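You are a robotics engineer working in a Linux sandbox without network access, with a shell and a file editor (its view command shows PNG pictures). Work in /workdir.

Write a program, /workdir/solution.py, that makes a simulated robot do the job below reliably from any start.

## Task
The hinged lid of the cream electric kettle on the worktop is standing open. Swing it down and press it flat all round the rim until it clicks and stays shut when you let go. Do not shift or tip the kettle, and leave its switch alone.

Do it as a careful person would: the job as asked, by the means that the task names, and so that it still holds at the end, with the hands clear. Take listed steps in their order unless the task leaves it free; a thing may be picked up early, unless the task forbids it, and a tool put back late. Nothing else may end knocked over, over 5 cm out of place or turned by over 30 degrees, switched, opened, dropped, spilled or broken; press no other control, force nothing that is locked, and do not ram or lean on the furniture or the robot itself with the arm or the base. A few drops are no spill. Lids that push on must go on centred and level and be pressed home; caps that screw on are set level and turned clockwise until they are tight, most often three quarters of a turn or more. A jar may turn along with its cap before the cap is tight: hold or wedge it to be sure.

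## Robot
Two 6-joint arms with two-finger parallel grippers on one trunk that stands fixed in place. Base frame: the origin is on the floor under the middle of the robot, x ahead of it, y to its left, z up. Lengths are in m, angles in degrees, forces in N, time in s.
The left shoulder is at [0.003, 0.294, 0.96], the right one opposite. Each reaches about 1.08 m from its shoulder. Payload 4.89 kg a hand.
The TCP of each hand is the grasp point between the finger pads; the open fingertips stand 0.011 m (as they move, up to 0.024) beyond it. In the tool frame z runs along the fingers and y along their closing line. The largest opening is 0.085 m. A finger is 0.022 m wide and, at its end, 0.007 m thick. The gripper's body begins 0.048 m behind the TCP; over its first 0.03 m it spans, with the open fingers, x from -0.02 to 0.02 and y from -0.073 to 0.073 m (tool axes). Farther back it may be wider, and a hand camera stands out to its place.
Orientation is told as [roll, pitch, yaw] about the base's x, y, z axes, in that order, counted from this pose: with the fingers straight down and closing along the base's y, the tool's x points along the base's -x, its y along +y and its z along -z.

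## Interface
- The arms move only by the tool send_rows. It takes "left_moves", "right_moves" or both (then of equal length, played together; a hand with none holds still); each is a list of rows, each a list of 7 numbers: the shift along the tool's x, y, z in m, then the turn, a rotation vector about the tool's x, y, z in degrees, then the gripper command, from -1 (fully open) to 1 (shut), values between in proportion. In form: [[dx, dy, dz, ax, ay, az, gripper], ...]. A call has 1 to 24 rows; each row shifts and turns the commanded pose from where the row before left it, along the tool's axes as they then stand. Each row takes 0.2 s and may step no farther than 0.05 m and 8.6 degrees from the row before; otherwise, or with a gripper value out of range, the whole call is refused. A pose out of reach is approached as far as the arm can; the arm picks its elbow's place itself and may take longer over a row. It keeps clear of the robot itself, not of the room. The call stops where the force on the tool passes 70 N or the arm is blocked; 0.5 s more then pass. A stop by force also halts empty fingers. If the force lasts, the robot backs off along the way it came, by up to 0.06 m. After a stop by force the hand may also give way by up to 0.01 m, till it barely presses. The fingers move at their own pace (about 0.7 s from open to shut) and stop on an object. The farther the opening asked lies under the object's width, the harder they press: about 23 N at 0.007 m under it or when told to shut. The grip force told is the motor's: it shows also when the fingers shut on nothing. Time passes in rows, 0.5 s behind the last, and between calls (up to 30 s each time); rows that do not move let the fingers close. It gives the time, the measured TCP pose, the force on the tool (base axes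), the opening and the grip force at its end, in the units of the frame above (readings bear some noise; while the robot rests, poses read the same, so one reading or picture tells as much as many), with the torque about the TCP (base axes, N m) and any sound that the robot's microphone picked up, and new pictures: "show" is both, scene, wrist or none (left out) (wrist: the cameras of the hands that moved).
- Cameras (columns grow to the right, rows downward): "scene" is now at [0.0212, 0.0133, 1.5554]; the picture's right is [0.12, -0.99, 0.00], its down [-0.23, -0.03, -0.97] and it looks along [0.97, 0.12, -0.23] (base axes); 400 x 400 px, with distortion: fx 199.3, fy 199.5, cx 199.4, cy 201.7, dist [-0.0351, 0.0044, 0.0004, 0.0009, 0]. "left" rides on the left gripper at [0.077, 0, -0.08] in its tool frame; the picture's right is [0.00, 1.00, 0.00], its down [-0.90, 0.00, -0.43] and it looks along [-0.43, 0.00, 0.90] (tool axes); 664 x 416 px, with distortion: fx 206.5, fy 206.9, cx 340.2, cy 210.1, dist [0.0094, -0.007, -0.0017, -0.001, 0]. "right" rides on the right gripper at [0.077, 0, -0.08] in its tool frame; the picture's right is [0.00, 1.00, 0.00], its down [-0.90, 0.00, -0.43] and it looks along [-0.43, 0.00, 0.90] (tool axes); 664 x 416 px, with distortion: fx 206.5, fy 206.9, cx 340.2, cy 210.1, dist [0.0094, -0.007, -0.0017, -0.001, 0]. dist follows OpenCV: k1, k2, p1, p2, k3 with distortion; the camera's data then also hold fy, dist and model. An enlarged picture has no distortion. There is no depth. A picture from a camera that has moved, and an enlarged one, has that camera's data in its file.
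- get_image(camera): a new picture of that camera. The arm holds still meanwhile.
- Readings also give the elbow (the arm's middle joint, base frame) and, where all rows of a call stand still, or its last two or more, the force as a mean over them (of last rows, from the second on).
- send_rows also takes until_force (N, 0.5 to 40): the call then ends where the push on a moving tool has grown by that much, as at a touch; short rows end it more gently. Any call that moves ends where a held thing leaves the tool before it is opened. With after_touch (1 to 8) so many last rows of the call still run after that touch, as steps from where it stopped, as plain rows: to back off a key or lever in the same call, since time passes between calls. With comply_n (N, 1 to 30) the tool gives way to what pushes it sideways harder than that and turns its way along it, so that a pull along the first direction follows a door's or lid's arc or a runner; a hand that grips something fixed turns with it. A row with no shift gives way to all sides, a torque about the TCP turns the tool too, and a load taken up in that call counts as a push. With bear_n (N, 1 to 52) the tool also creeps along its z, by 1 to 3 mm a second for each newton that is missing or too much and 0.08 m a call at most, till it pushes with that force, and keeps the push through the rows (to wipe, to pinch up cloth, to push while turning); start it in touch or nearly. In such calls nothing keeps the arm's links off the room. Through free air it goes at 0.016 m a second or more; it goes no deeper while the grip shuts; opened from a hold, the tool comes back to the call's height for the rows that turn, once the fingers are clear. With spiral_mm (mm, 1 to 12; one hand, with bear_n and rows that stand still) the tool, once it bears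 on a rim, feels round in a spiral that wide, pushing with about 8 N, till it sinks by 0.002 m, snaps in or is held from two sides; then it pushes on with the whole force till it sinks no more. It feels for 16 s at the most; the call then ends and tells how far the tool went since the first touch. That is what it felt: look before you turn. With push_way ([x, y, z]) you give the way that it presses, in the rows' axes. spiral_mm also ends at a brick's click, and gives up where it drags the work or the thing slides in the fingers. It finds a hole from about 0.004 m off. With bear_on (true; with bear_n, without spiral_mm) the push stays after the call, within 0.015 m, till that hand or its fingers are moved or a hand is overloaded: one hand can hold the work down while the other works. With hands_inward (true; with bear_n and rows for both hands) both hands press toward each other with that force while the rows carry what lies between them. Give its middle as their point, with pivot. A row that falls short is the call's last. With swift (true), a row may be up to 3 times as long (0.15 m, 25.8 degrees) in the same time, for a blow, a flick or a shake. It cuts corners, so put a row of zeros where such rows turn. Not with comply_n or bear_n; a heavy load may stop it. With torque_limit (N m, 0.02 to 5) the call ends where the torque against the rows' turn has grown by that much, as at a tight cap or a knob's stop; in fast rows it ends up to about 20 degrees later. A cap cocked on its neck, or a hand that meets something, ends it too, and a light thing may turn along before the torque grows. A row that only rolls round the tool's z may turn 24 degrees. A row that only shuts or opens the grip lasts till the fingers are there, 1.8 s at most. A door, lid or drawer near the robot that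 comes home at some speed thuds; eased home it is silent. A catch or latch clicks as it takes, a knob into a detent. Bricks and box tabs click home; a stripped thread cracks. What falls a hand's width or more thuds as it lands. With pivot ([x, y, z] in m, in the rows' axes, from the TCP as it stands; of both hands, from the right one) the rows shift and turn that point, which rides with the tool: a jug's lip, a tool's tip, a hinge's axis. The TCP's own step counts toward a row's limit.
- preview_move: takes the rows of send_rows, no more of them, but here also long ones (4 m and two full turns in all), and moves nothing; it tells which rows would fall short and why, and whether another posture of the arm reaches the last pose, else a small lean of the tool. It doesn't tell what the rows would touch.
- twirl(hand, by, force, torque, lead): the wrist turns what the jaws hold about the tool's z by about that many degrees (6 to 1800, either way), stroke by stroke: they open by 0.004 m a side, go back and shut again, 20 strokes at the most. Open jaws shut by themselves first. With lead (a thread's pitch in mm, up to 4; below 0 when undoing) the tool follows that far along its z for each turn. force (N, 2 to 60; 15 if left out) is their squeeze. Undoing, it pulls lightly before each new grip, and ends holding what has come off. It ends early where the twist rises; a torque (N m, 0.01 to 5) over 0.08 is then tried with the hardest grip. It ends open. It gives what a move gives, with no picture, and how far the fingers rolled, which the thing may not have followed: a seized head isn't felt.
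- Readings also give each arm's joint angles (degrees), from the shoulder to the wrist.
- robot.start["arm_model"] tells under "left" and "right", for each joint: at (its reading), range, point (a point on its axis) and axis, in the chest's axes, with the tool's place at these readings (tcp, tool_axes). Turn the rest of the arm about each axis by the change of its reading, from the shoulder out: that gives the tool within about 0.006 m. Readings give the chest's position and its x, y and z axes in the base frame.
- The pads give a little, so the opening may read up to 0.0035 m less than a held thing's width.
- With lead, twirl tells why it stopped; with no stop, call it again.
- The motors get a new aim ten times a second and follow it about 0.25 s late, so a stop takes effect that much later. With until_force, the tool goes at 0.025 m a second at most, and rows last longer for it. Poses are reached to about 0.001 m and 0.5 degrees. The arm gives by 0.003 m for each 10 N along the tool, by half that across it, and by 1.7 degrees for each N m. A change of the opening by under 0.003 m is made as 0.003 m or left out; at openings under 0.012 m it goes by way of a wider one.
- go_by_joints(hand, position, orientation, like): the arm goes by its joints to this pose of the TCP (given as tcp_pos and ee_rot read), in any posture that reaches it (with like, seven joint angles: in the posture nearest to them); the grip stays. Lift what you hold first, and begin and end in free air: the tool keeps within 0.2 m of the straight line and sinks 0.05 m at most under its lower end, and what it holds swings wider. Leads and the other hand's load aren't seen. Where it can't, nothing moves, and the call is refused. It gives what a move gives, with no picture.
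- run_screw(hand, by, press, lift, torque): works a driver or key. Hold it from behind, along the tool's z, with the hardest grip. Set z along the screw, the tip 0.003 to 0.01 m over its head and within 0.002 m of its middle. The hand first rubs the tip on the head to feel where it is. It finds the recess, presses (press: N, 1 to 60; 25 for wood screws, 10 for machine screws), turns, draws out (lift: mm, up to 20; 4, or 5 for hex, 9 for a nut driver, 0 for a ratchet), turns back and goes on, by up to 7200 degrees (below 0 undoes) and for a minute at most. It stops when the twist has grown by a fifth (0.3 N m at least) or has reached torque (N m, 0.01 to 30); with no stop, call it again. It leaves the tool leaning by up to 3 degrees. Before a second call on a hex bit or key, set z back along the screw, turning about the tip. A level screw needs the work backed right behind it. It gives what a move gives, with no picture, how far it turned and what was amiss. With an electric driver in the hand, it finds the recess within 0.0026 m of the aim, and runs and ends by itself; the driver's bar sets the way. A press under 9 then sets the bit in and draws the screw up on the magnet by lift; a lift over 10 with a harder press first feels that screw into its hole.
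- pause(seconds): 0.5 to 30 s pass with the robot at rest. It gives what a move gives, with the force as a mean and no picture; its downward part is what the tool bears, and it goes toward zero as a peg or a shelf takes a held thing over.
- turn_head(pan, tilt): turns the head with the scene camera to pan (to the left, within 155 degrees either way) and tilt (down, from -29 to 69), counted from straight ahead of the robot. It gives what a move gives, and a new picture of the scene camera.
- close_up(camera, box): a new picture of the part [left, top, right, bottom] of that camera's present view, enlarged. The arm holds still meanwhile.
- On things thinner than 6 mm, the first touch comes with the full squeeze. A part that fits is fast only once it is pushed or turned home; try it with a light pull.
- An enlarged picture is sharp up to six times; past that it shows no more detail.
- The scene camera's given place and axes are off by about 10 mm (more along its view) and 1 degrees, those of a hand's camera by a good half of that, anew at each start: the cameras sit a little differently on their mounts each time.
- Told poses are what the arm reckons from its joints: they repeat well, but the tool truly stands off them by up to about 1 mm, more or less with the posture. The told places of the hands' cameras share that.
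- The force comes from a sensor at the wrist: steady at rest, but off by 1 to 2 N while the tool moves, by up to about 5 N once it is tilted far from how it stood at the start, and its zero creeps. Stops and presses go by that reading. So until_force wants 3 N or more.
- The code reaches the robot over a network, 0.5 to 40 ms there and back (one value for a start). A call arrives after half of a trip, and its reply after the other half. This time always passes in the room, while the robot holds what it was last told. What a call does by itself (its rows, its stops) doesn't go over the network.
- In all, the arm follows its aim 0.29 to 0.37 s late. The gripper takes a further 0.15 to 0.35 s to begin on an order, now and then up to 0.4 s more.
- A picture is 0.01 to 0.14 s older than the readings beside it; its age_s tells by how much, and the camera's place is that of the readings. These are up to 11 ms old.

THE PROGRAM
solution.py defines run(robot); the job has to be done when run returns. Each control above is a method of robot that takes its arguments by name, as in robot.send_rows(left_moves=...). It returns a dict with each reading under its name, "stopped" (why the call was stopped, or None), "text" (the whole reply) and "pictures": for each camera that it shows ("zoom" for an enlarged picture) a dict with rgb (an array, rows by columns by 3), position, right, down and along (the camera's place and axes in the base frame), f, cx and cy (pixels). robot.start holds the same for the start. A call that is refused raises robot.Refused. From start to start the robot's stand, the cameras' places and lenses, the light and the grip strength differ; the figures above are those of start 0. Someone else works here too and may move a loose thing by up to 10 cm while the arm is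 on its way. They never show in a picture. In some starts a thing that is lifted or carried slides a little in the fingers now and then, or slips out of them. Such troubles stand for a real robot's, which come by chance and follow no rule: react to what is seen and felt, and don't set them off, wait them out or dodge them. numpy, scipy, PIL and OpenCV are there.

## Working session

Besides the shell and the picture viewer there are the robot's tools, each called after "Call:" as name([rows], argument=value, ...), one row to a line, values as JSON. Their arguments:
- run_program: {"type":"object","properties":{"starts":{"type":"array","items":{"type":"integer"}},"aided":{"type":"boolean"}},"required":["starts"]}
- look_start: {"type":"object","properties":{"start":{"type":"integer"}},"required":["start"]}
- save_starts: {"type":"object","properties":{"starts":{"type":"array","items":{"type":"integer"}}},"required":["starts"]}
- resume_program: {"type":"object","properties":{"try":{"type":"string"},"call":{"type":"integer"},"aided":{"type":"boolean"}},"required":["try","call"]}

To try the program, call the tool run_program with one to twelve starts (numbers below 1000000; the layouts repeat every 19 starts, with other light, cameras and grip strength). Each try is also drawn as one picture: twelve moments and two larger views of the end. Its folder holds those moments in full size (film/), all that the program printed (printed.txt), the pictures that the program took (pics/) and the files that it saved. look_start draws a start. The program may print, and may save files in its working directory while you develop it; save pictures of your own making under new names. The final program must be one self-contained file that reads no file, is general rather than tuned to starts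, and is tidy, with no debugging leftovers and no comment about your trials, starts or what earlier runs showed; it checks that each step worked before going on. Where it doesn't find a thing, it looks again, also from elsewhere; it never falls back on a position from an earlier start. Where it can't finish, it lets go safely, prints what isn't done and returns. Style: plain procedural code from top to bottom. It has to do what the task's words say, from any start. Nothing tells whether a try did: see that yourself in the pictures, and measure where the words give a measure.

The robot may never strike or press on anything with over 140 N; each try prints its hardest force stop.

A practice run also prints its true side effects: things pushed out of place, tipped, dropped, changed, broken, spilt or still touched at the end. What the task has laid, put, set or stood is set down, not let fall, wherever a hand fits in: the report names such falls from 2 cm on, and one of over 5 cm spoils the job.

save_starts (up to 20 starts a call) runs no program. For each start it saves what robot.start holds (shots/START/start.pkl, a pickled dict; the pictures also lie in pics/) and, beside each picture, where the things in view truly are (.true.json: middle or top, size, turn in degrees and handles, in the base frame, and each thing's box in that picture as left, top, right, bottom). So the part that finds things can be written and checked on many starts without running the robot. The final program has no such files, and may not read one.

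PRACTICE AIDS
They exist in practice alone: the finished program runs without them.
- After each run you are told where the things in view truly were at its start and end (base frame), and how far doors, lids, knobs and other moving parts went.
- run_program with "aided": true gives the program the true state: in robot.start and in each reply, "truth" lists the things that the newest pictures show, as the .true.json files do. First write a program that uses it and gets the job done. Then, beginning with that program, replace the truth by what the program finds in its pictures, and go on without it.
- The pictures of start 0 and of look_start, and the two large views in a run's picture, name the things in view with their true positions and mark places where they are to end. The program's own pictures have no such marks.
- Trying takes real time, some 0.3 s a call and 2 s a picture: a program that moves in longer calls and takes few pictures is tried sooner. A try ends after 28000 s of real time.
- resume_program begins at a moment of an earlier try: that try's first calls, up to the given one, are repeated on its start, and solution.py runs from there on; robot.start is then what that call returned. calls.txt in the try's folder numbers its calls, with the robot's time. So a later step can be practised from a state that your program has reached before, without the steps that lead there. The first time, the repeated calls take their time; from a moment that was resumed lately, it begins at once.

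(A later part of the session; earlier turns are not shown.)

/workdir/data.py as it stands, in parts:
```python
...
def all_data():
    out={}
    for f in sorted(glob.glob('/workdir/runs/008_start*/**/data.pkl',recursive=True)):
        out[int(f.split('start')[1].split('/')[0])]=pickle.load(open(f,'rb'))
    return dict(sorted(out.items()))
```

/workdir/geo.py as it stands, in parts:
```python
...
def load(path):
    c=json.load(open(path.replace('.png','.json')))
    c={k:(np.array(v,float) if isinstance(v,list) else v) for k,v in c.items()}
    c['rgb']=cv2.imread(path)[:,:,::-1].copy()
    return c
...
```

View /workdir/tmp/a.png

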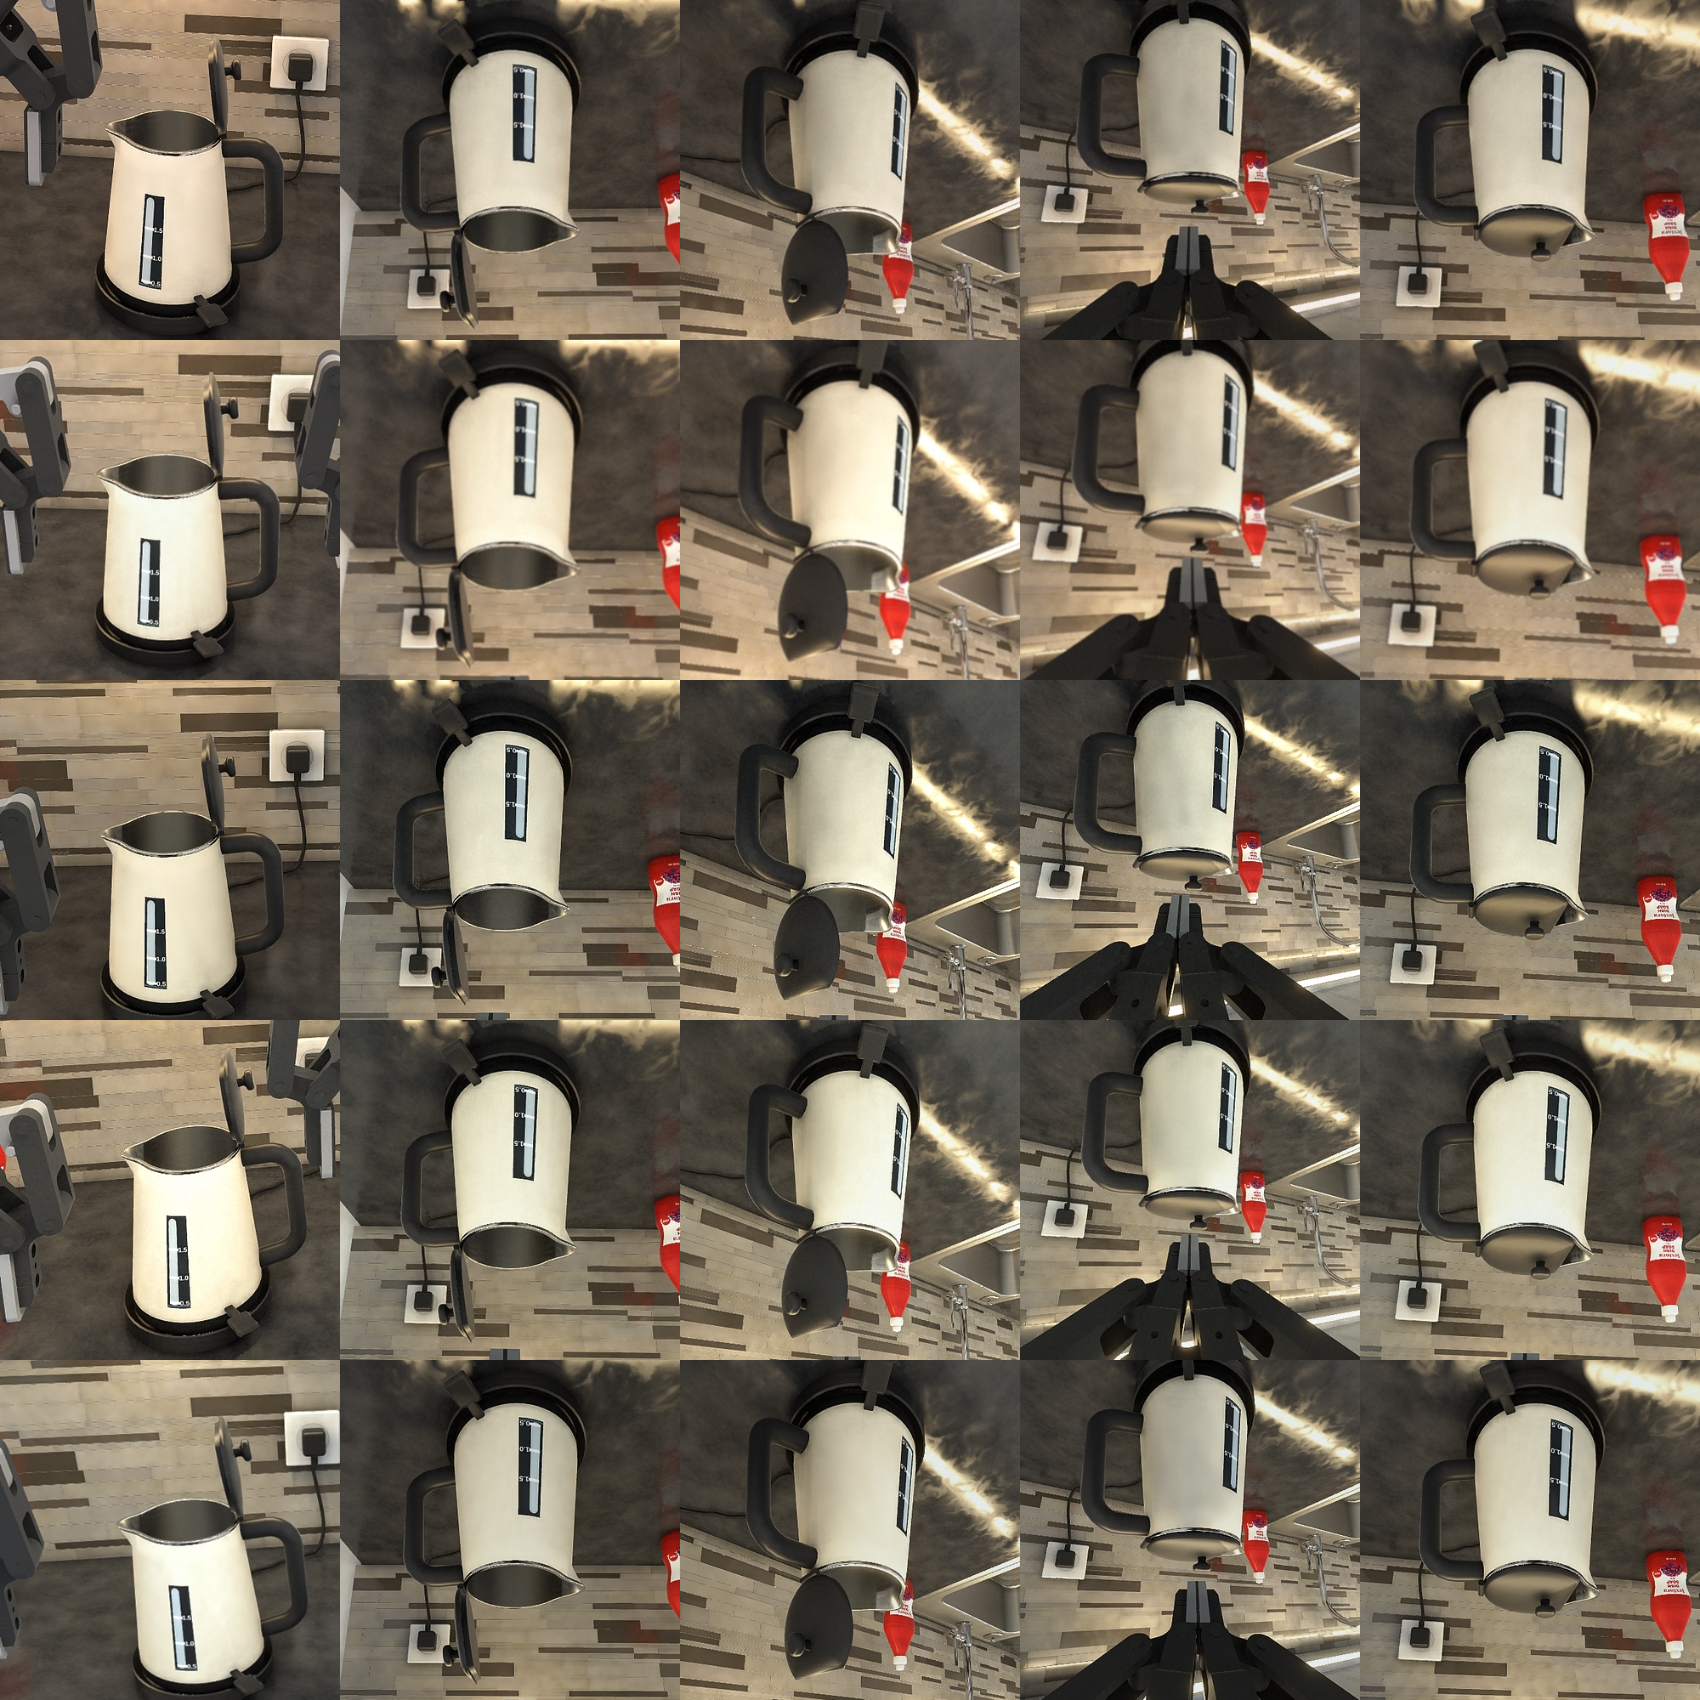

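```bash
cd /workdir; cat > vision.py <<'EOF'
import cv2
import numpy as np
from scipy.ndimage import map_coordinates
from scipy.optimize import least_squares

UP = np.array([0.0, 0.0, 1.0])
BODY_TOP = [0.0615, -0.004]
BODY_FOOT = [0.078, -0.182]
HINGE_OUT, HINGE_UP = 0.062, 0.003
LID_RADIUS, LID_CUT, LID_DOME = 0.059, 0.047, 0.008
LID_EDGE = [-0.002, 0.003]
KNOB_OUT, KNOB_RADIUS, KNOB_CAP = 0.0745, 0.0105, [0.0185, 0.0245]


def level(angle):
    a = np.radians(angle)
    return np.stack([np.cos(a), np.sin(a), np.zeros_like(a)], -1)


def project(cam, points):
    q = (points - cam["position"]) @ np.array([cam["right"], cam["down"], cam["along"]]).T
    depth = np.maximum(q[..., 2], 0.02)
    x, y = np.clip(q[..., 0] / depth, -2.5, 2.5), np.clip(q[..., 1] / depth, -2.5, 2.5)
    k1, k2, p1, p2, k3 = cam.get("dist", np.zeros(5))
    rr = x * x + y * y
    gain = 1 + rr * (k1 + rr * (k2 + rr * k3))
    u = x * gain + 2 * p1 * x * y + p2 * (rr + 2 * x * x)
    v = y * gain + 2 * p2 * x * y + p1 * (rr + 2 * y * y)
    return np.stack([cam["f"] * u + cam["cx"], cam.get("fy", cam["f"]) * v + cam["cy"]], -1)


def brightness(cam, pixels, channel):
    image = cv2.GaussianBlur(cam["rgb"][..., channel].astype(np.float32), (0, 0), 0.7)
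    return map_coordinates(image, [pixels[..., 1], pixels[..., 0]], order=1, cval=np.nan)


def body_outline(cam, centres, n):
    (r_top, z_top), (r_foot, z_foot) = BODY_TOP, BODY_FOOT
    eye = cam["position"] - centres
    taper = (r_foot - r_top) / (z_top - z_foot)
    facing = np.degrees(np.arctan2(eye[..., 1], eye[..., 0]))[..., None]
    grazing = np.degrees(np.arccos(np.clip((r_top - taper * eye[..., 2]) / np.hypot(eye[..., 0], eye[..., 1]), -1, 1)))[..., None]
    run, arc, one = np.linspace(0.17, 0.95, n), np.linspace(-0.7, 0.7, n), np.ones(n)
    depth = np.r_[run, run, 0 * one, one]
    spokes = level(facing + grazing * np.r_[-one, one, arc, arc])
    points = centres[..., None, :] + spokes * (r_top + depth * (r_foot - r_top))[:, None] + UP * (z_top + depth * (z_foot - z_top))[:, None]
    outward = spokes * np.r_[one, one, 0 * one, 0 * one][:, None] + UP * np.r_[0 * one, 0 * one, one, -one][:, None]
    return points, outward


def body_score(cam, centres, gap, n=6):
    points, outward = body_outline(cam, centres, n)
    inside = brightness(cam, project(cam, points - gap * outward), 2)
    outside = brightness(cam, project(cam, points + gap * outward), 2)
    contrast = np.clip(np.nan_to_num((inside - outside) / (inside + 20)) / 0.5, -1, 1)
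    edges = contrast.reshape(*contrast.shape[:-1], 4, n).mean(-1)
    return (edges.mean(-1) + edges.min(-1)) / 2


def spot_body(cam, low, high, steps):
    axes = [np.arange(a, b + s / 2, s) for a, b, s in zip(low, high, steps)]
    centres = np.stack(np.meshgrid(*axes), -1).reshape(-1, 3)
    scores = np.concatenate([body_score(cam, part, 0.009) for part in np.array_split(centres, 1 + len(centres) // 20000)])
    return centres[scores.argmax()], scores.max()


def body_edges(cam, centre, reach):
    points, outward = body_outline(cam, centre, 24)
    at = project(cam, points)
    normal = (project(cam, points + 0.001 * outward) - at) / 0.001
    tangent = np.gradient(at.reshape(4, -1, 2), axis=1).reshape(-1, 2)
    across = tangent[:, ::-1] * [1, -1]
    across /= np.linalg.norm(across, axis=1, keepdims=True)
    across *= np.sum(across * normal, 1, keepdims=True)
    offsets = np.arange(-reach, reach, 0.00025)
    line = at[:, None] + offsets[:, None] * across[:, None]
    inside, outside = (brightness(cam, line + s * across[:, None], 2) for s in (-0.001, 0.001))
    drop = np.nan_to_num(inside - outside) * np.exp(-(offsets / reach) ** 2)
    best = drop.argmax(1)
    index = np.arange(len(at))
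    return line[index, best], across / np.sum(across ** 2, 1, keepdims=True), drop[index, best] > 10


def misfit(cam, centre, edges):
    pixels, per_metre, seen = edges
    return np.sum((project(cam, body_outline(cam, centre, 24)[0]) - pixels) * per_metre, 1) * seen


def fit_body(cam, centre):
    for reach in (0.02, 0.012, 0.006, 0.003):
        edges = body_edges(cam, centre, reach)
        fit = least_squares(lambda c: misfit(cam, c, edges) * 1000, centre, loss="cauchy", f_scale=reach * 150, x_scale=0.01)
        centre = fit.x
    return centre, np.mean(edges[2] & (np.abs(fit.fun) < 1.2))
EOF
cat > t_body.py <<'EOF'
from vision import *; from data import *; import time
np.set_printoptions(precision=1,suppress=True,linewidth=200)
for i in range(19):
    s=pickle.load(open(f'shots/{i}/start.pkl','rb')); import json
    H=np.array(json.load(open(f'shots/{i}/pics/000_scene.true.json'))['things'][0]['pivot']); C=H+[0,0.062,-0.003]
    t=time.time(); c,sc=spot_body(s['pictures']['scene'],(0.5,-0.7,0.95),(1.2,0.7,1.35),(0.02,0.012,0.012)); print(i,(c-C)*1000,round(sc,2),round(time.time()-t,1))
for k,d in all_data().items():
    C=d['H']+[0,0.062,-0.003]; o=[]
    for cam in [d['scene']]+d['open']+d['shut']:
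        c,q=fit_body(cam,C); o.append(f'{(c-C)*1000} {q:.2f}')
    print(k,' | '.join(o))
EOF
python t_body.py
```

```text
0 [-20.  -2.  16.] 0.99 0.7
1 [-20.  -2.  16.] 0.98 0.7
2 [10. 10. 16.] 0.97 0.7
3 [-20.  10.  16.] 0.99 0.7
4 [ 0. 22.  4.] 0.99 0.7
5 [10. 10.  4.] 0.99 0.7
6 [-40.  10.  16.] 0.99 0.7
7 [-20.  10.   4.] 0.94 0.6
8 [-10.  -2.  28.] 0.97 0.6
9 [-10.  10.  -8.] 0.97 0.7
10 [-10. -14.  16.] 1.0 0.6
11 [10. 10.  4.] 0.96 0.7
12 [-10.  34.  16.] 0.99 0.7
13 [-30.  -2.   4.] 0.99 0.6
14 [-10. -14.  28.] 1.0 0.7
15 [-10.  -2.  28.] 0.95 0.7
16 [-10.  10.  -8.] 1.0 0.7
17 [ 10. -14.  28.] 1.0 0.7
18 [-10. -14.  16.] 1.0 0.7
0 [-16.5  -2.6  16.6] 0.82 | [ 0.  -0.1  4. ] 0.79 | [ 1.4 -2.   4.9] 0.91 | [ 0.6 -1.6  4.3] 0.89 | [-1.5 -1.3  5.8] 0.92
1 [-2.3  0.3  4.4] 0.71 | [-3.2  7.6  5.5] 0.88 | [-3.8  5.   1.8] 0.77 | [-1.8  4.1  1.3] 0.81 | [-2.8  6.4  3.5] 0.82
2 [19.7  4.4  5.6] 0.70 | [-12.7  -0.3  11.4] 0.93 | [ -9.4 -10.3  11.9] 0.68 | [-7.9 -4.9  3.5] 0.81 | [-11.3  -2.8   9.9] 0.89
3 [-2.4  9.5 -1.8] 0.94 | [ 4.9 -6.2  5.9] 0.89 | [ 8.4 -2.8  5.9] 0.88 | [ 8.2 -2.7  5.1] 0.90 | [ 5.6 -6.   6.8] 0.95
4 [-15.5  18.1  12.1] 0.80 | [-8.9  1.3  8.8] 0.81 | [-6.9 -5.3  8.2] 0.90 | [-8.6 -3.1  7.7] 0.85 | [-10.2  -0.6  11.1] 0.84
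5 [18.  11.  -8.3] 0.84 | [ 5.4 -6.7  2.2] 0.67 | [ 3.2 -8.7 10.8] 0.73 | [ 2.3 -6.2  5.5] 0.84 | [ 0.2 -7.6  8.4] 0.82
6 [-12.3   9.8 -10. ] 0.97 | [ 5.8 -8.9 -1.1] 0.79 | [10.5 -3.4 -1.8] 0.89 | [ 8.3 -5.3 -2.2] 0.91 | [ 6.3 -7.3  0.1] 0.92
7 [-8.2 14.7 -3.1] 0.96 | [-2.9 -5.7  0.3] 0.81 | [ -2.9 -12.1   9.6] 0.62 | [ 0.  -6.  -0.5] 0.89 | [-2.5 -6.6  1.1] 0.95
10 [-10.8 -16.8  13.5] 0.80 | [4.  0.2 0.9] 0.89 | [ 5.1  3.6 -3.2] 0.78 | [ 5.9  2.2 -3.3] 0.81 | [ 4.9  0.7 -1.5] 0.86
11 [-3.8  4.5 14.7] 0.67 | [-1.4  2.5  7.4] 0.75 | [-5.  -4.  10.9] 0.69 | [-5.7 -0.9 11. ] 0.83 | [-7.2 -1.3 12.8] 0.79
13 [ -5.6  -1.9 -12.7] 0.88 | [-4.9  5.4  1.8] 0.98 | [-7.1 -0.   1. ] 0.80 | [-4.8  1.9  1.6] 0.81 | [-5.8  3.9  2. ] 0.95
16 [-21.2  10.   -2.5] 0.86 | [ 1.5  5.5 11.7] 0.86 | [-2.1 -0.1 13. ] 0.64 | [3.6 4.2 2.5] 0.90 | [4.  4.7 4.3] 0.97
```

```bash
cd /workdir; cat > t_shape.py <<'EOF'
import vision as V; from vision import *; from data import *
from scipy.spatial.transform import Rotation
np.set_printoptions(precision=2,suppress=True,linewidth=200)
D=all_data()
def remount(cam,m):
    A=np.array([cam['right'],cam['down'],cam['along']]); B=Rotation.from_rotvec(m[3:],degrees=True).as_matrix()@A
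    return dict(cam,position=cam['position']+m[:3]@A/1000,right=B[0],down=B[1],along=B[2])
for it in range(2):
    obs=[]
    for j,(k,d) in enumerate(D.items()):
        C=d['H']+[0,0.062,-0.003]
        for cam in d['open']+d['shut']:
            c,q=fit_body(cam,C); obs.append((j,cam,C,body_edges(cam,c,0.004)))
    def res(x):
        V.BODY_TOP=list(x[:2]/1000);V.BODY_FOOT=list(x[2:4]/1000); M=x[4:].reshape(-1,6)
        return np.concatenate([misfit(remount(cam,M[j]),C,e)*1000 for j,cam,C,e in obs]+[(M/[4,4,5,.5,.5,.5]).ravel()*0.5])
    x=np.r_[np.array(V.BODY_TOP+V.BODY_FOOT)*1000,np.zeros(6*len(D))]
    x=least_squares(res,x,loss='soft_l1',f_scale=2,max_nfev=10).x
    f=least_squares(res,x,loss='cauchy',f_scale=0.7,max_nfev=25); res(f.x)
    print(f.x[:4]); print(f.x[4:].reshape(-1,6))
R=f.fun[:len(obs)*96].reshape(len(D),4,4,24)
print(np.median(R,0)[:,:,::3])
EOF
python t_shape.py
```

```text
[  60.74   -2.19   79.39 -178.9 ]
[[ 3.32 -2.   -1.21  0.09  0.55 -0.56]
 [ 0.73  1.4  -2.28 -0.    0.94  0.28]
 [ 1.63 -0.29 12.12 -0.45  0.38 -0.52]
 [ 4.32 -5.15 -7.69  0.24 -0.21 -0.36]
 [-0.72 -1.7   9.58 -0.32 -0.    0.09]
 [ 4.69  1.06  0.41 -0.59 -0.04 -0.76]
 [ 7.5   4.97 -6.15 -0.44 -0.21  0.04]
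 [ 3.89  3.49  0.62 -0.04 -0.16 -0.39]
 [ 1.94  4.52 -8.88 -0.09  0.05  0.39]
 [-4.61 -5.29  3.44  0.12 -0.23 -0.76]
 [-0.72  0.93 -0.64  0.4   0.61  0.  ]
 [ 2.24 -0.11 -5.03 -0.37  1.05 -0.38]]
[  60.51   -3.37   79.57 -179.37]
[[ 3.22 -3.24 -1.05  0.14  0.53 -0.56]
 [ 0.75  0.43 -1.9   0.01  0.94  0.28]
 [ 1.3   2.8  10.3  -0.65 -0.01  0.15]
 [ 4.23 -6.34 -7.43  0.28 -0.23 -0.36]
 [-0.73 -2.77  9.73 -0.29 -0.01  0.1 ]
 [ 4.26  1.38  0.42 -0.69 -0.15 -0.68]
 [ 7.53  3.85 -5.91 -0.41 -0.21  0.04]
 [ 3.69  2.48  0.83 -0.01 -0.21 -0.35]
 [ 1.96  3.46 -8.73 -0.05  0.04  0.42]
 [-4.68 -5.19  3.09  0.09 -0.28 -0.65]
 [-0.65 -0.14 -0.53  0.44  0.62 -0.01]
 [ 1.91 -1.19 -4.22 -0.41  0.99 -0.36]]
[[[-2.75 -2.37 -2.01 -1.79 -1.34 -0.93 -0.74 -0.34]
  [ 0.39  0.36  0.19  0.2   0.36  0.29  0.13 -0.03]
  [ 0.49 -0.41 -0.37 -0.05 -0.19 -0.17 -0.24 -0.38]
  [ 0.34  0.25  0.26  0.18  0.05  0.33  0.    0.71]]

 [[ 0.92  0.88  0.85  0.8   0.6   0.49  0.55  0.46]
  [ 0.    0.   -0.37 -0.3  -0.33 -0.36 -0.73 -0.7 ]
  [-0.65 -0.14 -0.02  0.32  0.63  0.67  0.24  1.04]
  [ 0.98  0.12 -0.34  0.   -0.61 -0.92 -1.13 -1.29]]

 [[ 0.21  0.19 -0.    0.18  0.15 -0.04 -0.05 -0.11]
  [ 0.    0.24  0.14  0.06  0.15  0.03 -0.18  0.05]
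  [-0.35 -0.01  0.05  0.14 -0.02 -3.45 -3.48 -0.07]
  [ 0.14 -0.02 -0.11 -0.07  0.   -0.11  0.05  0.27]]

 [[-1.42 -1.11 -0.91 -0.69 -0.51 -0.46 -0.3  -0.12]
  [ 1.59  0.    0.04 -0.06 -0.23 -0.28 -0.18  0.24]
  [-0.51 -0.21  0.07 -0.06 -0.02  0.19 -0.02 -0.03]
  [ 0.12  0.05  0.01 -0.15 -0.03  0.   -0.32 -0.07]]]
```

```bash
cd /workdir; sed -i 's/^BODY_TOP = .*/BODY_TOP = [0.0605, -0.003]/; s/^BODY_FOOT = .*/BODY_FOOT = [0.0795, -0.1795]/; s/np.linspace(0.17, 0.95, n)/np.linspace(0.25, 0.95, n)/' vision.py; cat >> vision.py <<'EOF'


def merge_sightings(cams, centres):
    rows = [np.hstack([np.eye(3), np.array([c["right"], c["down"], c["along"]]).T]) for c in cams]
    rows.append(np.hstack([np.zeros((3, 3)), 0.2 * np.eye(3)]))
    wanted = np.concatenate([*centres, np.zeros(3)])
    answer = np.linalg.lstsq(np.vstack(rows), wanted, rcond=None)[0]
    return answer[:3], np.abs(np.vstack(rows) @ answer - wanted)[:-3].max()


def lid_frame(centre, spout, tilt):
    ahead = level(spout)
    c, s = np.cos(np.radians(tilt)), np.sin(np.radians(tilt))
    return centre - HINGE_OUT * ahead + HINGE_UP * UP, np.array([c * ahead + s * UP, level(spout + 90), c * UP - s * ahead])


def ring(out, radius, height):
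    return [out, 0, height] + radius * level(np.arange(0.0, 360.0, 15.0))


def lid_shapes():
    disc = np.vstack([ring(HINGE_OUT, LID_RADIUS, h) for h in LID_EDGE] + [ring(HINGE_OUT, 0.4 * LID_RADIUS, LID_DOME)])
    disc[:, 0] = np.minimum(disc[:, 0], HINGE_OUT + LID_CUT)
    return disc, np.vstack([ring(KNOB_OUT, KNOB_RADIUS, h) for h in KNOB_CAP])


def silhouette(cam, points, n=40):
    hull = cv2.convexHull(project(cam, points).astype(np.float32))[:, 0]
    hull = np.vstack([hull, hull[:1]])
    sides = np.diff(hull, axis=0)
    length = np.r_[0, np.cumsum(np.linalg.norm(sides, axis=1))]
    spots = (np.arange(n) + 0.5) / n * length[-1]
    side = np.searchsorted(length, spots) - 1
    along = sides[side] / np.diff(length)[side, None]
    return hull[side] + along * (spots - length[side])[:, None], along[:, ::-1] * [1, -1]


def lid_scores(cam, centre, guesses):
    gap = 0.002 * cam["f"] / ((centre - cam["position"]) @ cam["along"])
    shapes = lid_shapes()
    at, outward = np.empty((2, len(guesses), 2, 40, 2))
    for i, (spout, tilt) in enumerate(guesses):
        hinge, axes = lid_frame(centre, spout, tilt)
        for j, shape in enumerate(shapes):
            at[i, j], outward[i, j] = silhouette(cam, hinge + shape @ axes)
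    inside, outside = (brightness(cam, at + s * outward, 1) for s in (-gap, gap))
    contrast = np.clip(np.nan_to_num((outside - inside) / (outside + 20)) / 0.3, -1, 1)
    return contrast.mean(-1)
EOF
cat > t_lid.py <<'EOF'
import vision as V; from vision import *; from data import *
np.set_printoptions(precision=1,suppress=True,linewidth=200)
D=all_data(); rows=[]; F={}
for k,d in D.items():
    C=d['H']+[0,0.062,-0.003]; cams=d['open']+d['shut']; fits=[fit_body(c,C) for c in cams]; cs=[f[0] for f in fits]
    F[k]=[fit_body(d['scene'],C)[0]]+cs
    a,ea=merge_sightings(cams[:2],cs[:2]); b,eb=merge_sightings([cams[i] for i in (0,1,3)],[cs[i] for i in (0,1,3)])
    print(k,(cs[0]-C)*1000,(a-C)*1000,round(ea*1000,1),(b-C)*1000,round(eb*1000,1),[round(f[1],2) for f in fits])
pickle.dump(F,open('tmp/fits.pkl','wb'))
for k in (0,2,6):
    d=D[k]; row=[]
    for cam,c,th in zip([d['scene']]+d['open']+d['shut'],F[k],(82,82,82,0,0)):
        h,A=lid_frame(c,90.,th); m=project(cam,c+[0,-0.02,0.04 if th else 0.0]); s=0.09*cam['f']/((c-cam['position'])@cam['along']); z=190/s
        im=cv2.warpAffine(cam['rgb'][:,:,::-1],np.array([[z,0,190-z*m[0]],[0,z,190-z*m[1]]]),(380,380),flags=cv2.INTER_CUBIC)
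        for sh in lid_shapes():
            at,o=silhouette(cam,h+sh@A)
            for p in at: cv2.circle(im,tuple(np.round((p-m)*z+190).astype(int)),1,(0,255,0),-1)
        row.append(im)
    rows.append(np.hstack(row))
cv2.imwrite('tmp/a.png',np.vstack(rows))
EOF
python t_lid.py
```

```text
0 [ 1.9 -0.8  1.2] [2.3 0.6 1.5] 0.3 [1.8 1.1 2.1] 1.0 [np.float64(0.85), np.float64(0.94), np.float64(0.95), np.float64(0.95)]
1 [-0.4  7.7  1.7] [0.1 5.1 0.2] 1.5 [0.  4.7 0.1] 1.6 [np.float64(0.86), np.float64(0.86), np.float64(0.86), np.float64(0.84)]
2 [-9.6 -0.3  7.2] [-0.2  3.1  4.6] 2.6 [-0.3  3.1  5.1] 3.1 [np.float64(0.9), np.float64(0.8), np.float64(0.91), np.float64(0.86)]
3 [ 6.9 -6.7  3. ] [ 2.4 -0.1  2.9] 0.4 [ 2.3 -0.2  3. ] 0.5 [np.float64(0.88), np.float64(0.93), np.float64(0.95), np.float64(0.97)]
4 [-6.2  1.1  5.2] [ 0.1 -0.3  5.1] 0.4 [ 0.1 -0.   5.4] 0.7 [np.float64(0.82), np.float64(0.94), np.float64(0.92), np.float64(0.96)]
5 [ 6.9 -7.3  0. ] [ 5.7 -9.4  3.9] 3.9 [ 5.7 -9.2  2.7] 5.1 [np.float64(0.71), np.float64(0.74), np.float64(0.86), np.float64(0.81)]
6 [ 8.3 -9.2 -4.5] [ 1.8 -1.  -4.8] 0.5 [ 1.9 -0.9 -4.7] 0.7 [np.float64(0.83), np.float64(0.93), np.float64(0.94), np.float64(0.94)]
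7 [-0.7 -6.3 -2.6] [ 1.4 -1.2 -2.9] 0.3 [ 1.2 -0.9 -2.7] 0.5 [np.float64(0.86), np.float64(0.94), np.float64(0.93), np.float64(0.96)]
10 [ 7.8  0.1 -4.3] [ 1.6  1.6 -5.4] 1.2 [ 1.2  1.7 -5.1] 1.5 [np.float64(0.85), np.float64(0.88), np.float64(0.89), np.float64(0.85)]
11 [0.1 2.  5.1] [ 2.4 -1.6  4.7] 0.4 [ 1.5 -1.4  4.9] 0.9 [np.float64(0.77), np.float64(0.89), np.float64(0.79), np.float64(0.77)]
13 [-2.2  5.3 -1.9] [ 0.6  0.1 -2.4] 0.4 [ 0.5  0.1 -2.1] 0.7 [np.float64(0.95), np.float64(0.9), np.float64(0.96), np.float64(0.96)]
16 [9.5 5.4 0.9] [10.2 -8.5  5.5] 4.7 [10.3 -8.5  3.9] 6.3 [np.float64(0.86), np.float64(0.62), np.float64(0.91), np.float64(0.98)]
```

View /workdir/tmp/a.png

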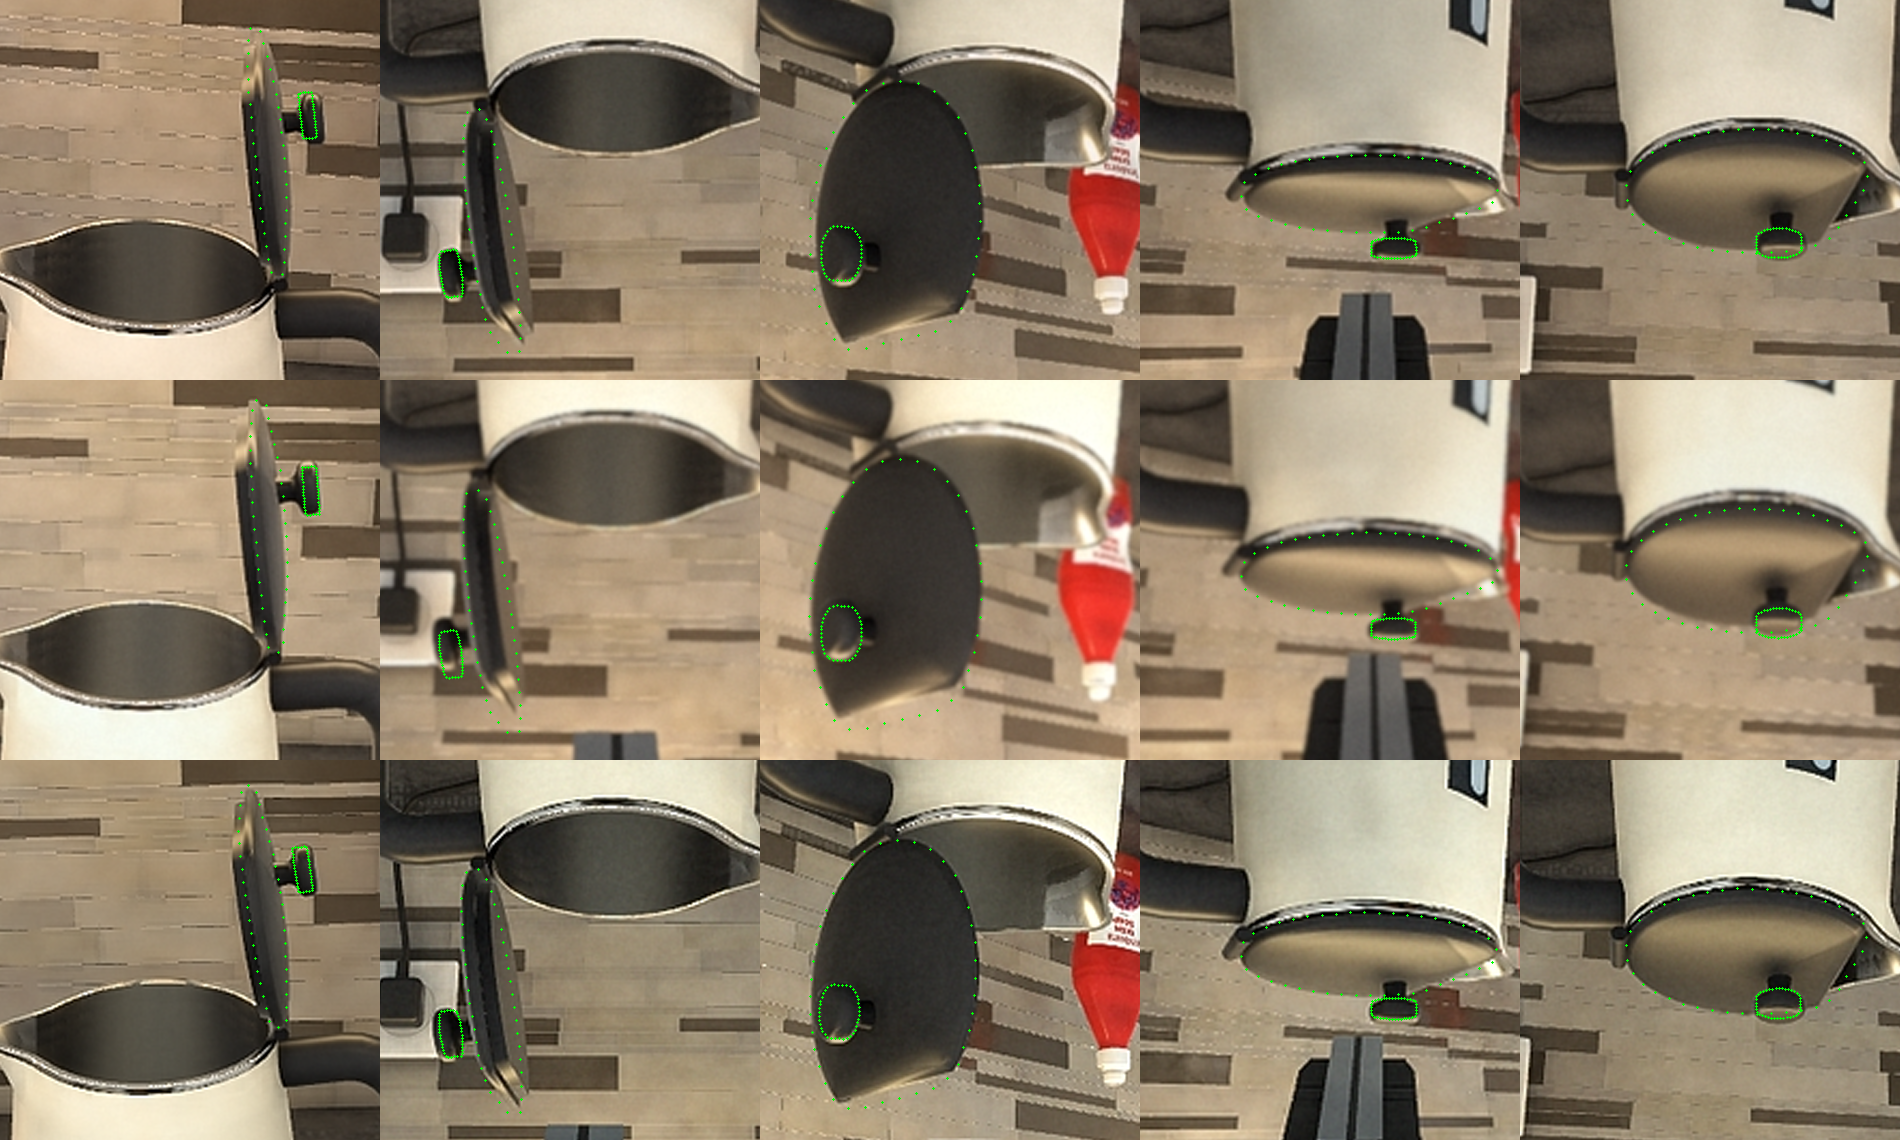

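```bash
cd /workdir; cat > t_prof.py <<'EOF'
import vision as V; from vision import *; from data import *
D=all_data(); F=pickle.load(open('tmp/fits.pkl','rb')); rows=[]
for k in (0,1,2,5,10,16):
    d=D[k]; row=[]
    for cam,c in list(zip([d['scene']]+d['open']+d['shut'],F[k]))[1:3]:
        P,O=body_outline(cam,c,100); off=np.linspace(-0.012,0.012,97)
        uv=project(cam,P[None]+off[:,None,None]*O[None]).astype(np.float32)
        im=cv2.remap(cam['rgb'][:,:,::-1].copy(),uv[...,0],uv[...,1],cv2.INTER_CUBIC); im=cv2.resize(im,None,fx=2,fy=2); im[96,::6]=(0,255,0); im[:,::200]=(0,0,255)
        cv2.putText(im,str(k),(5,20),0,0.7,(255,0,0),2); row.append(im)
    rows.append(np.hstack(row))
cv2.imwrite('tmp/a.png',np.vstack(rows))
EOF
python t_prof.py
```

```text
(no output)
```

View /workdir/tmp/a.png

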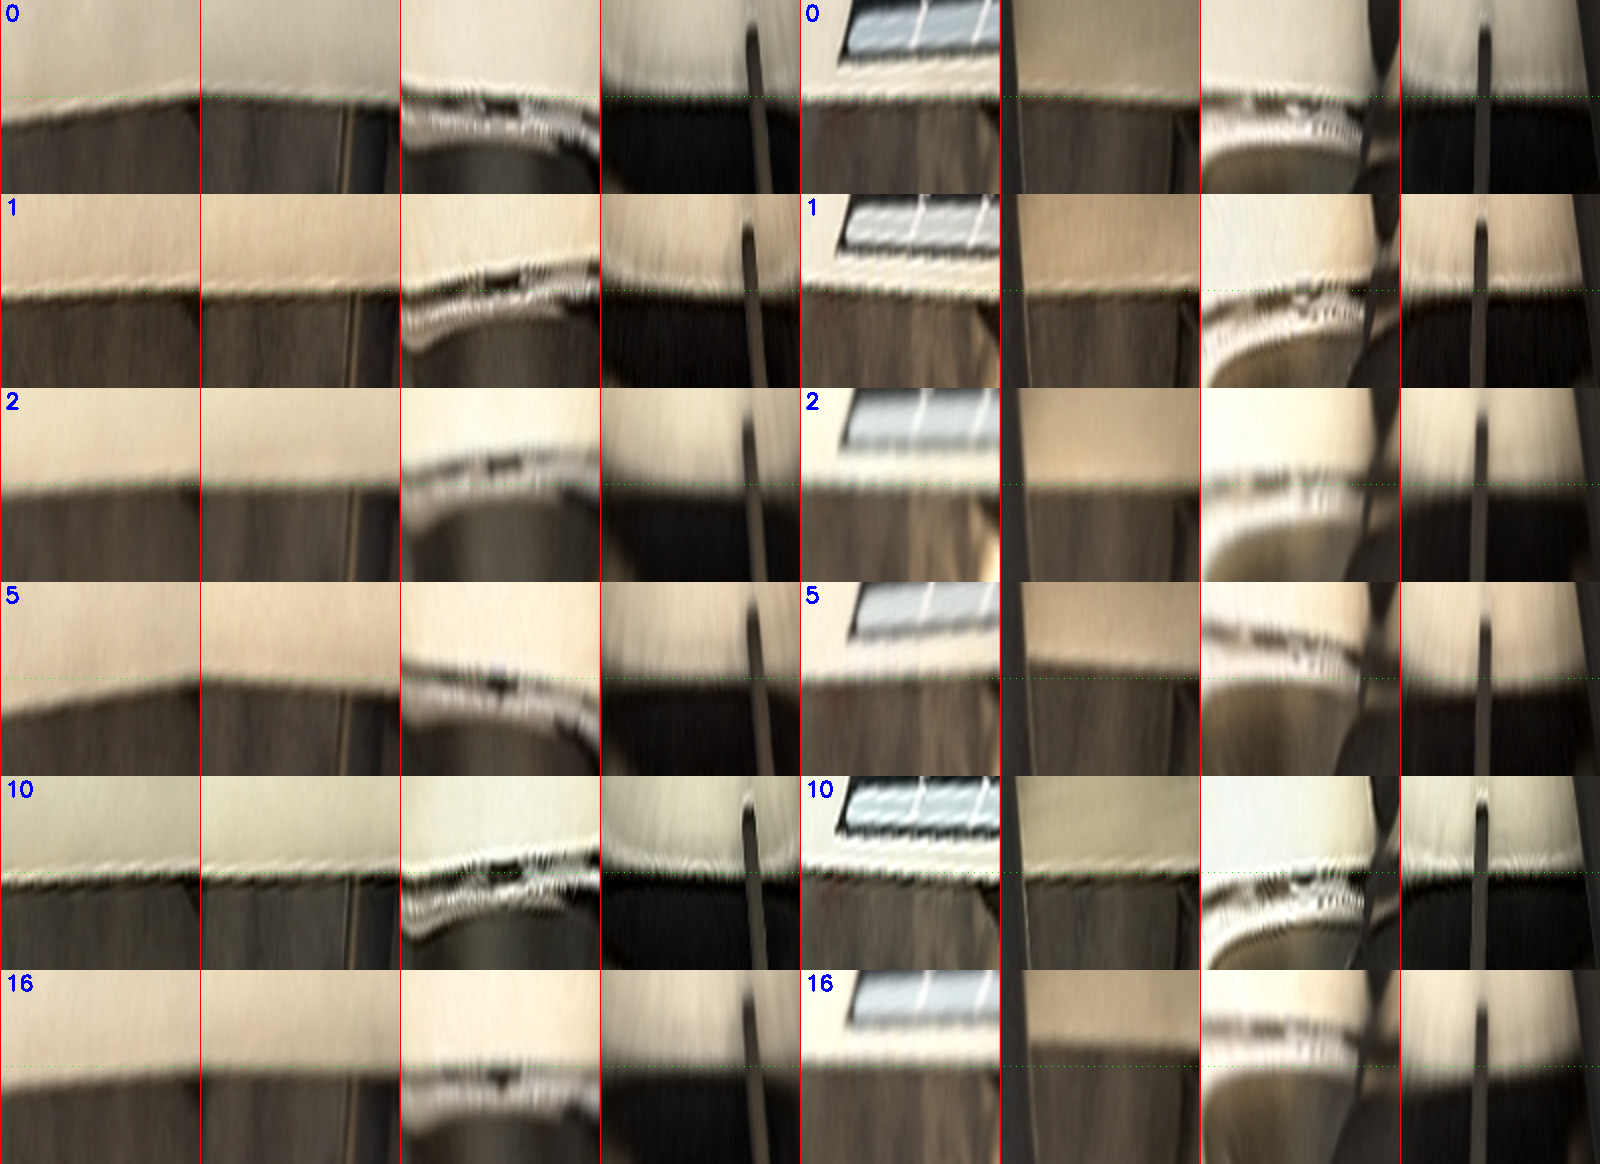

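```bash
cd /workdir; python - <<'EOF'
s=open('vision.py').read()
old=s[s.index("    drop = np.nan_to_num(inside - outside) * np.exp"):s.index("    index = np.arange(len(at))")]
new='''    drop = np.nan_to_num(inside - outside)
    best = (drop * np.exp(-(offsets / reach) ** 2)).argmax(1)
    peaks = (drop[:, :-1] > np.maximum(drop[:, 1:], 0.2 * drop.max(1, keepdims=True)))
    best[48:72] = peaks[48:72].argmax(1)
'''
s=s.replace(old,new).replace("(0.02, 0.012, 0.006, 0.003)","(0.02, 0.012, 0.008, 0.005)").replace("f_scale=reach * 150","f_scale=reach * 120")
s=s.replace("LID_RADIUS, LID_CUT, LID_DOME = 0.059, 0.047, 0.008","LID_RADIUS, LID_CUT, LID_DOME = 0.059, 0.044, 0.008").replace("LID_EDGE = [-0.002, 0.003]","LID_EDGE = [-0.003, 0.003]").replace("0.0105, [0.0185, 0.0245]","0.0108, [0.0175, 0.025]")
open('vision.py','w').write(s)
EOF
sed -i 's/\[round(f\[1\],2) for f in fits\]/[round(float(f[1]),2) for f in fits]/' t_lid.py; python t_lid.py
cat > t_lid2.py <<'EOF'
import vision as V; from vision import *; from data import *; import time
np.set_printoptions(precision=2,suppress=True,linewidth=200)
D=all_data(); F=pickle.load(open('tmp/fits.pkl','rb'))
G=np.array([(a,t) for a in range(-180,180,4) for t in range(60,106,2)],float)
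T=np.array([(90,t) for t in range(0,100,1)],float)
for k,d in D.items():
    cams=[d['scene']]+d['open']+d['shut']; t=time.time()
    S=[lid_scores(cams[i],F[k][i],G) for i in range(3)]
    o=[]
    for s in S+[S[1]+S[2]]:
        s2=s@[1,0.5]; b=s2.argmax(); far=np.abs(G[:,0]-G[b,0])>30; o.append(f'{G[b]} {s[b]} {s2[b]:.2f}/{s2[far].max():.2f}')
    for i in (3,4):
        s=lid_scores(cams[i],F[k][i],T); s2=s@[1,0.5]; b=s2.argmax(); o.append(f'{T[b,1]} {s[b]} {s2[b]:.2f}/{s2[6:].max():.2f}')
    print(k,' | '.join(o),round(time.time()-t,1))
EOF
python t_lid2.py
```

```text
0 [ 1.9 -0.8  1.2] [2.3 0.7 1.5] 0.3 [1.9 1.1 2. ] 0.9 [0.79, 0.93, 0.93, 0.89]
1 [ 1.   7.5 -0.3] [ 0.5  3.5 -0.9] 0.6 [ 0.4  3.3 -0.9] 0.6 [0.82, 0.84, 0.89, 0.82]
2 [-5.6 -0.9  1.4] [ 0.6 -0.3  0.6] 0.8 [ 0.6 -0.1  0.9] 1.1 [0.73, 0.92, 0.93, 0.85]
3 [ 6.9 -6.7  3. ] [ 2.4 -0.1  2.9] 0.4 [ 2.3 -0.1  3.1] 0.5 [0.84, 0.92, 0.89, 0.93]
4 [-6.2  1.1  5.2] [ 0.  -0.1  5.1] 0.4 [0.  0.1 5.3] 0.5 [0.8, 0.91, 0.95, 0.93]
5 [ 7.  -7.4  0. ] [ 3.4 -3.4 -0.2] 0.3 [ 2.9 -3.  -0.1] 0.9 [0.7, 0.82, 0.8, 0.72]
6 [ 8.3 -9.2 -4.6] [ 1.9 -1.1 -4.8] 0.5 [ 1.9 -1.  -4.8] 0.7 [0.83, 0.91, 0.94, 0.91]
7 [-0.7 -6.3 -2.7] [ 1.3 -1.1 -3. ] 0.3 [ 1.1 -0.8 -2.7] 0.6 [0.82, 0.92, 0.92, 0.92]
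10 [ 8.   0.1 -4.7] [ 1.6  1.2 -5.6] 1.0 [ 1.3  1.3 -5.4] 1.1 [0.79, 0.85, 0.86, 0.85]
11 [0.1 1.9 5.1] [ 2.3 -1.4  4.7] 0.4 [ 1.6 -1.4  4.7] 0.9 [0.72, 0.79, 0.85, 0.77]
13 [-2.2  5.3 -1.9] [ 0.5 -0.  -2.4] 0.4 [ 0.5 -0.  -2.1] 0.6 [0.93, 0.85, 0.95, 0.96]
16 [9.7 5.3 0.6] [ 6.  -0.5  0.4] 0.4 [ 5.4 -0.2  0.5] 1.1 [0.84, 0.94, 0.93, 0.97]
0 [84. 84.] [0.48 0.84] 0.90/0.40 | [84. 82.] [0.65 0.54] 0.92/0.47 | [92. 80.] [ 0.75 -0.05] 0.73/0.59 | [92. 80.] [1.14 0.66] 1.47/0.93 | 0.0 [0.62 0.69] 0.96/0.17 | 0.0 [0.59 0.52] 0.85/0.24 1.0
1 [88. 80.] [0.46 0.87] 0.90/0.43 | [84. 84.] [0.55 0.66] 0.88/0.49 | [92. 84.] [ 0.75 -0.03] 0.74/0.61 | [84. 84.] [0.85 0.99] 1.34/0.82 | 0.0 [0.65 0.53] 0.91/0.20 | 0.0 [0.65 0.44] 0.88/0.23 1.0
2 [88. 80.] [0.54 0.83] 0.96/0.41 | [84. 82.] [0.56 0.84] 0.98/0.43 | [88. 86.] [0.59 0.48] 0.83/0.61 | [84. 82.] [0.94 1.11] 1.49/0.82 | 0.0 [0.65 0.63] 0.97/0.22 | 1.0 [0.67 0.53] 0.93/0.23 1.0
3 [88. 82.] [0.47 0.67] 0.80/0.38 | [84. 80.] [0.63 0.81] 1.04/0.52 | [88. 84.] [0.36 0.49] 0.60/0.60 | [92. 78.] [1.23 0.29] 1.38/0.87 | 0.0 [0.59 0.31] 0.75/0.12 | 0.0 [0.61 0.57] 0.89/0.16 1.0
4 [88. 82.] [0.52 0.6 ] 0.81/0.37 | [84. 82.] [0.61 0.84] 1.03/0.47 | [88. 86.] [0.54 0.41] 0.75/0.63 | [92. 80.] [1.3  0.53] 1.57/0.88 | 0.0 [0.72 0.73] 1.08/0.11 | 1.0 [0.67 0.65] 1.00/0.25 1.0
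5 [88. 80.] [0.5  0.61] 0.81/0.37 | [84. 80.] [0.69 0.73] 1.06/0.46 | [88. 84.] [0.42 0.51] 0.67/0.65 | [88. 80.] [0.9  0.92] 1.36/0.83 | 0.0 [0.7  0.57] 0.98/0.10 | 0.0 [0.65 0.33] 0.82/0.25 1.0
6 [88. 82.] [0.52 0.81] 0.92/0.41 | [84. 82.] [0.5  0.78] 0.89/0.44 | [88. 84.] [0.55 0.44] 0.77/0.58 | [88. 82.] [0.92 1.1 ] 1.47/0.70 | 0.0 [0.72 0.7 ] 1.07/0.31 | 1.0 [0.63 0.55] 0.90/0.22 1.0
7 [88. 82.] [0.54 0.83] 0.95/0.46 | [84. 80.] [0.57 0.86] 1.00/0.47 | [88. 84.] [0.41 0.52] 0.67/0.57 | [92. 78.] [1.19 0.29] 1.33/0.87 | 0.0 [0.61 0.64] 0.93/0.11 | 1.0 [0.61 0.55] 0.89/0.26 1.0
10 [88. 80.] [0.47 0.83] 0.88/0.40 | [84. 84.] [0.53 0.64] 0.85/0.41 | [92. 82.] [ 0.75 -0.18] 0.66/0.59 | [92. 80.] [1.13 0.36] 1.31/0.71 | 0.0 [0.64 0.33] 0.80/0.21 | 1.0 [0.62 0.56] 0.91/0.19 1.0
11 [88. 80.] [0.54 0.82] 0.95/0.39 | [84. 80.] [0.74 0.89] 1.18/0.47 | [44. 90.] [0.59 0.12] 0.66/0.64 | [88. 80.] [0.96 1.17] 1.55/0.85 | 0.0 [0.55 0.62] 0.87/0.10 | 0.0 [0.6  0.41] 0.80/0.24 1.0
13 [88. 82.] [0.58 0.7 ] 0.93/0.40 | [84. 82.] [0.53 0.72] 0.88/0.49 | [92. 82.] [ 0.81 -0.11] 0.76/0.70 | [92. 80.] [1.17 0.4 ] 1.37/0.85 | 0.0 [0.56 0.46] 0.79/0.14 | 1.0 [0.61 0.57] 0.89/0.28 1.1
16 [88. 82.] [0.5  0.72] 0.86/0.44 | [84. 82.] [0.69 0.86] 1.12/0.47 | [92. 82.] [0.73 0.03] 0.74/0.68 | [92. 80.] [1.25 0.39] 1.45/0.82 | 0.0 [0.62 0.62] 0.93/0.16 | 0.0 [0.65 0.62] 0.96/0.24 1.1
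```

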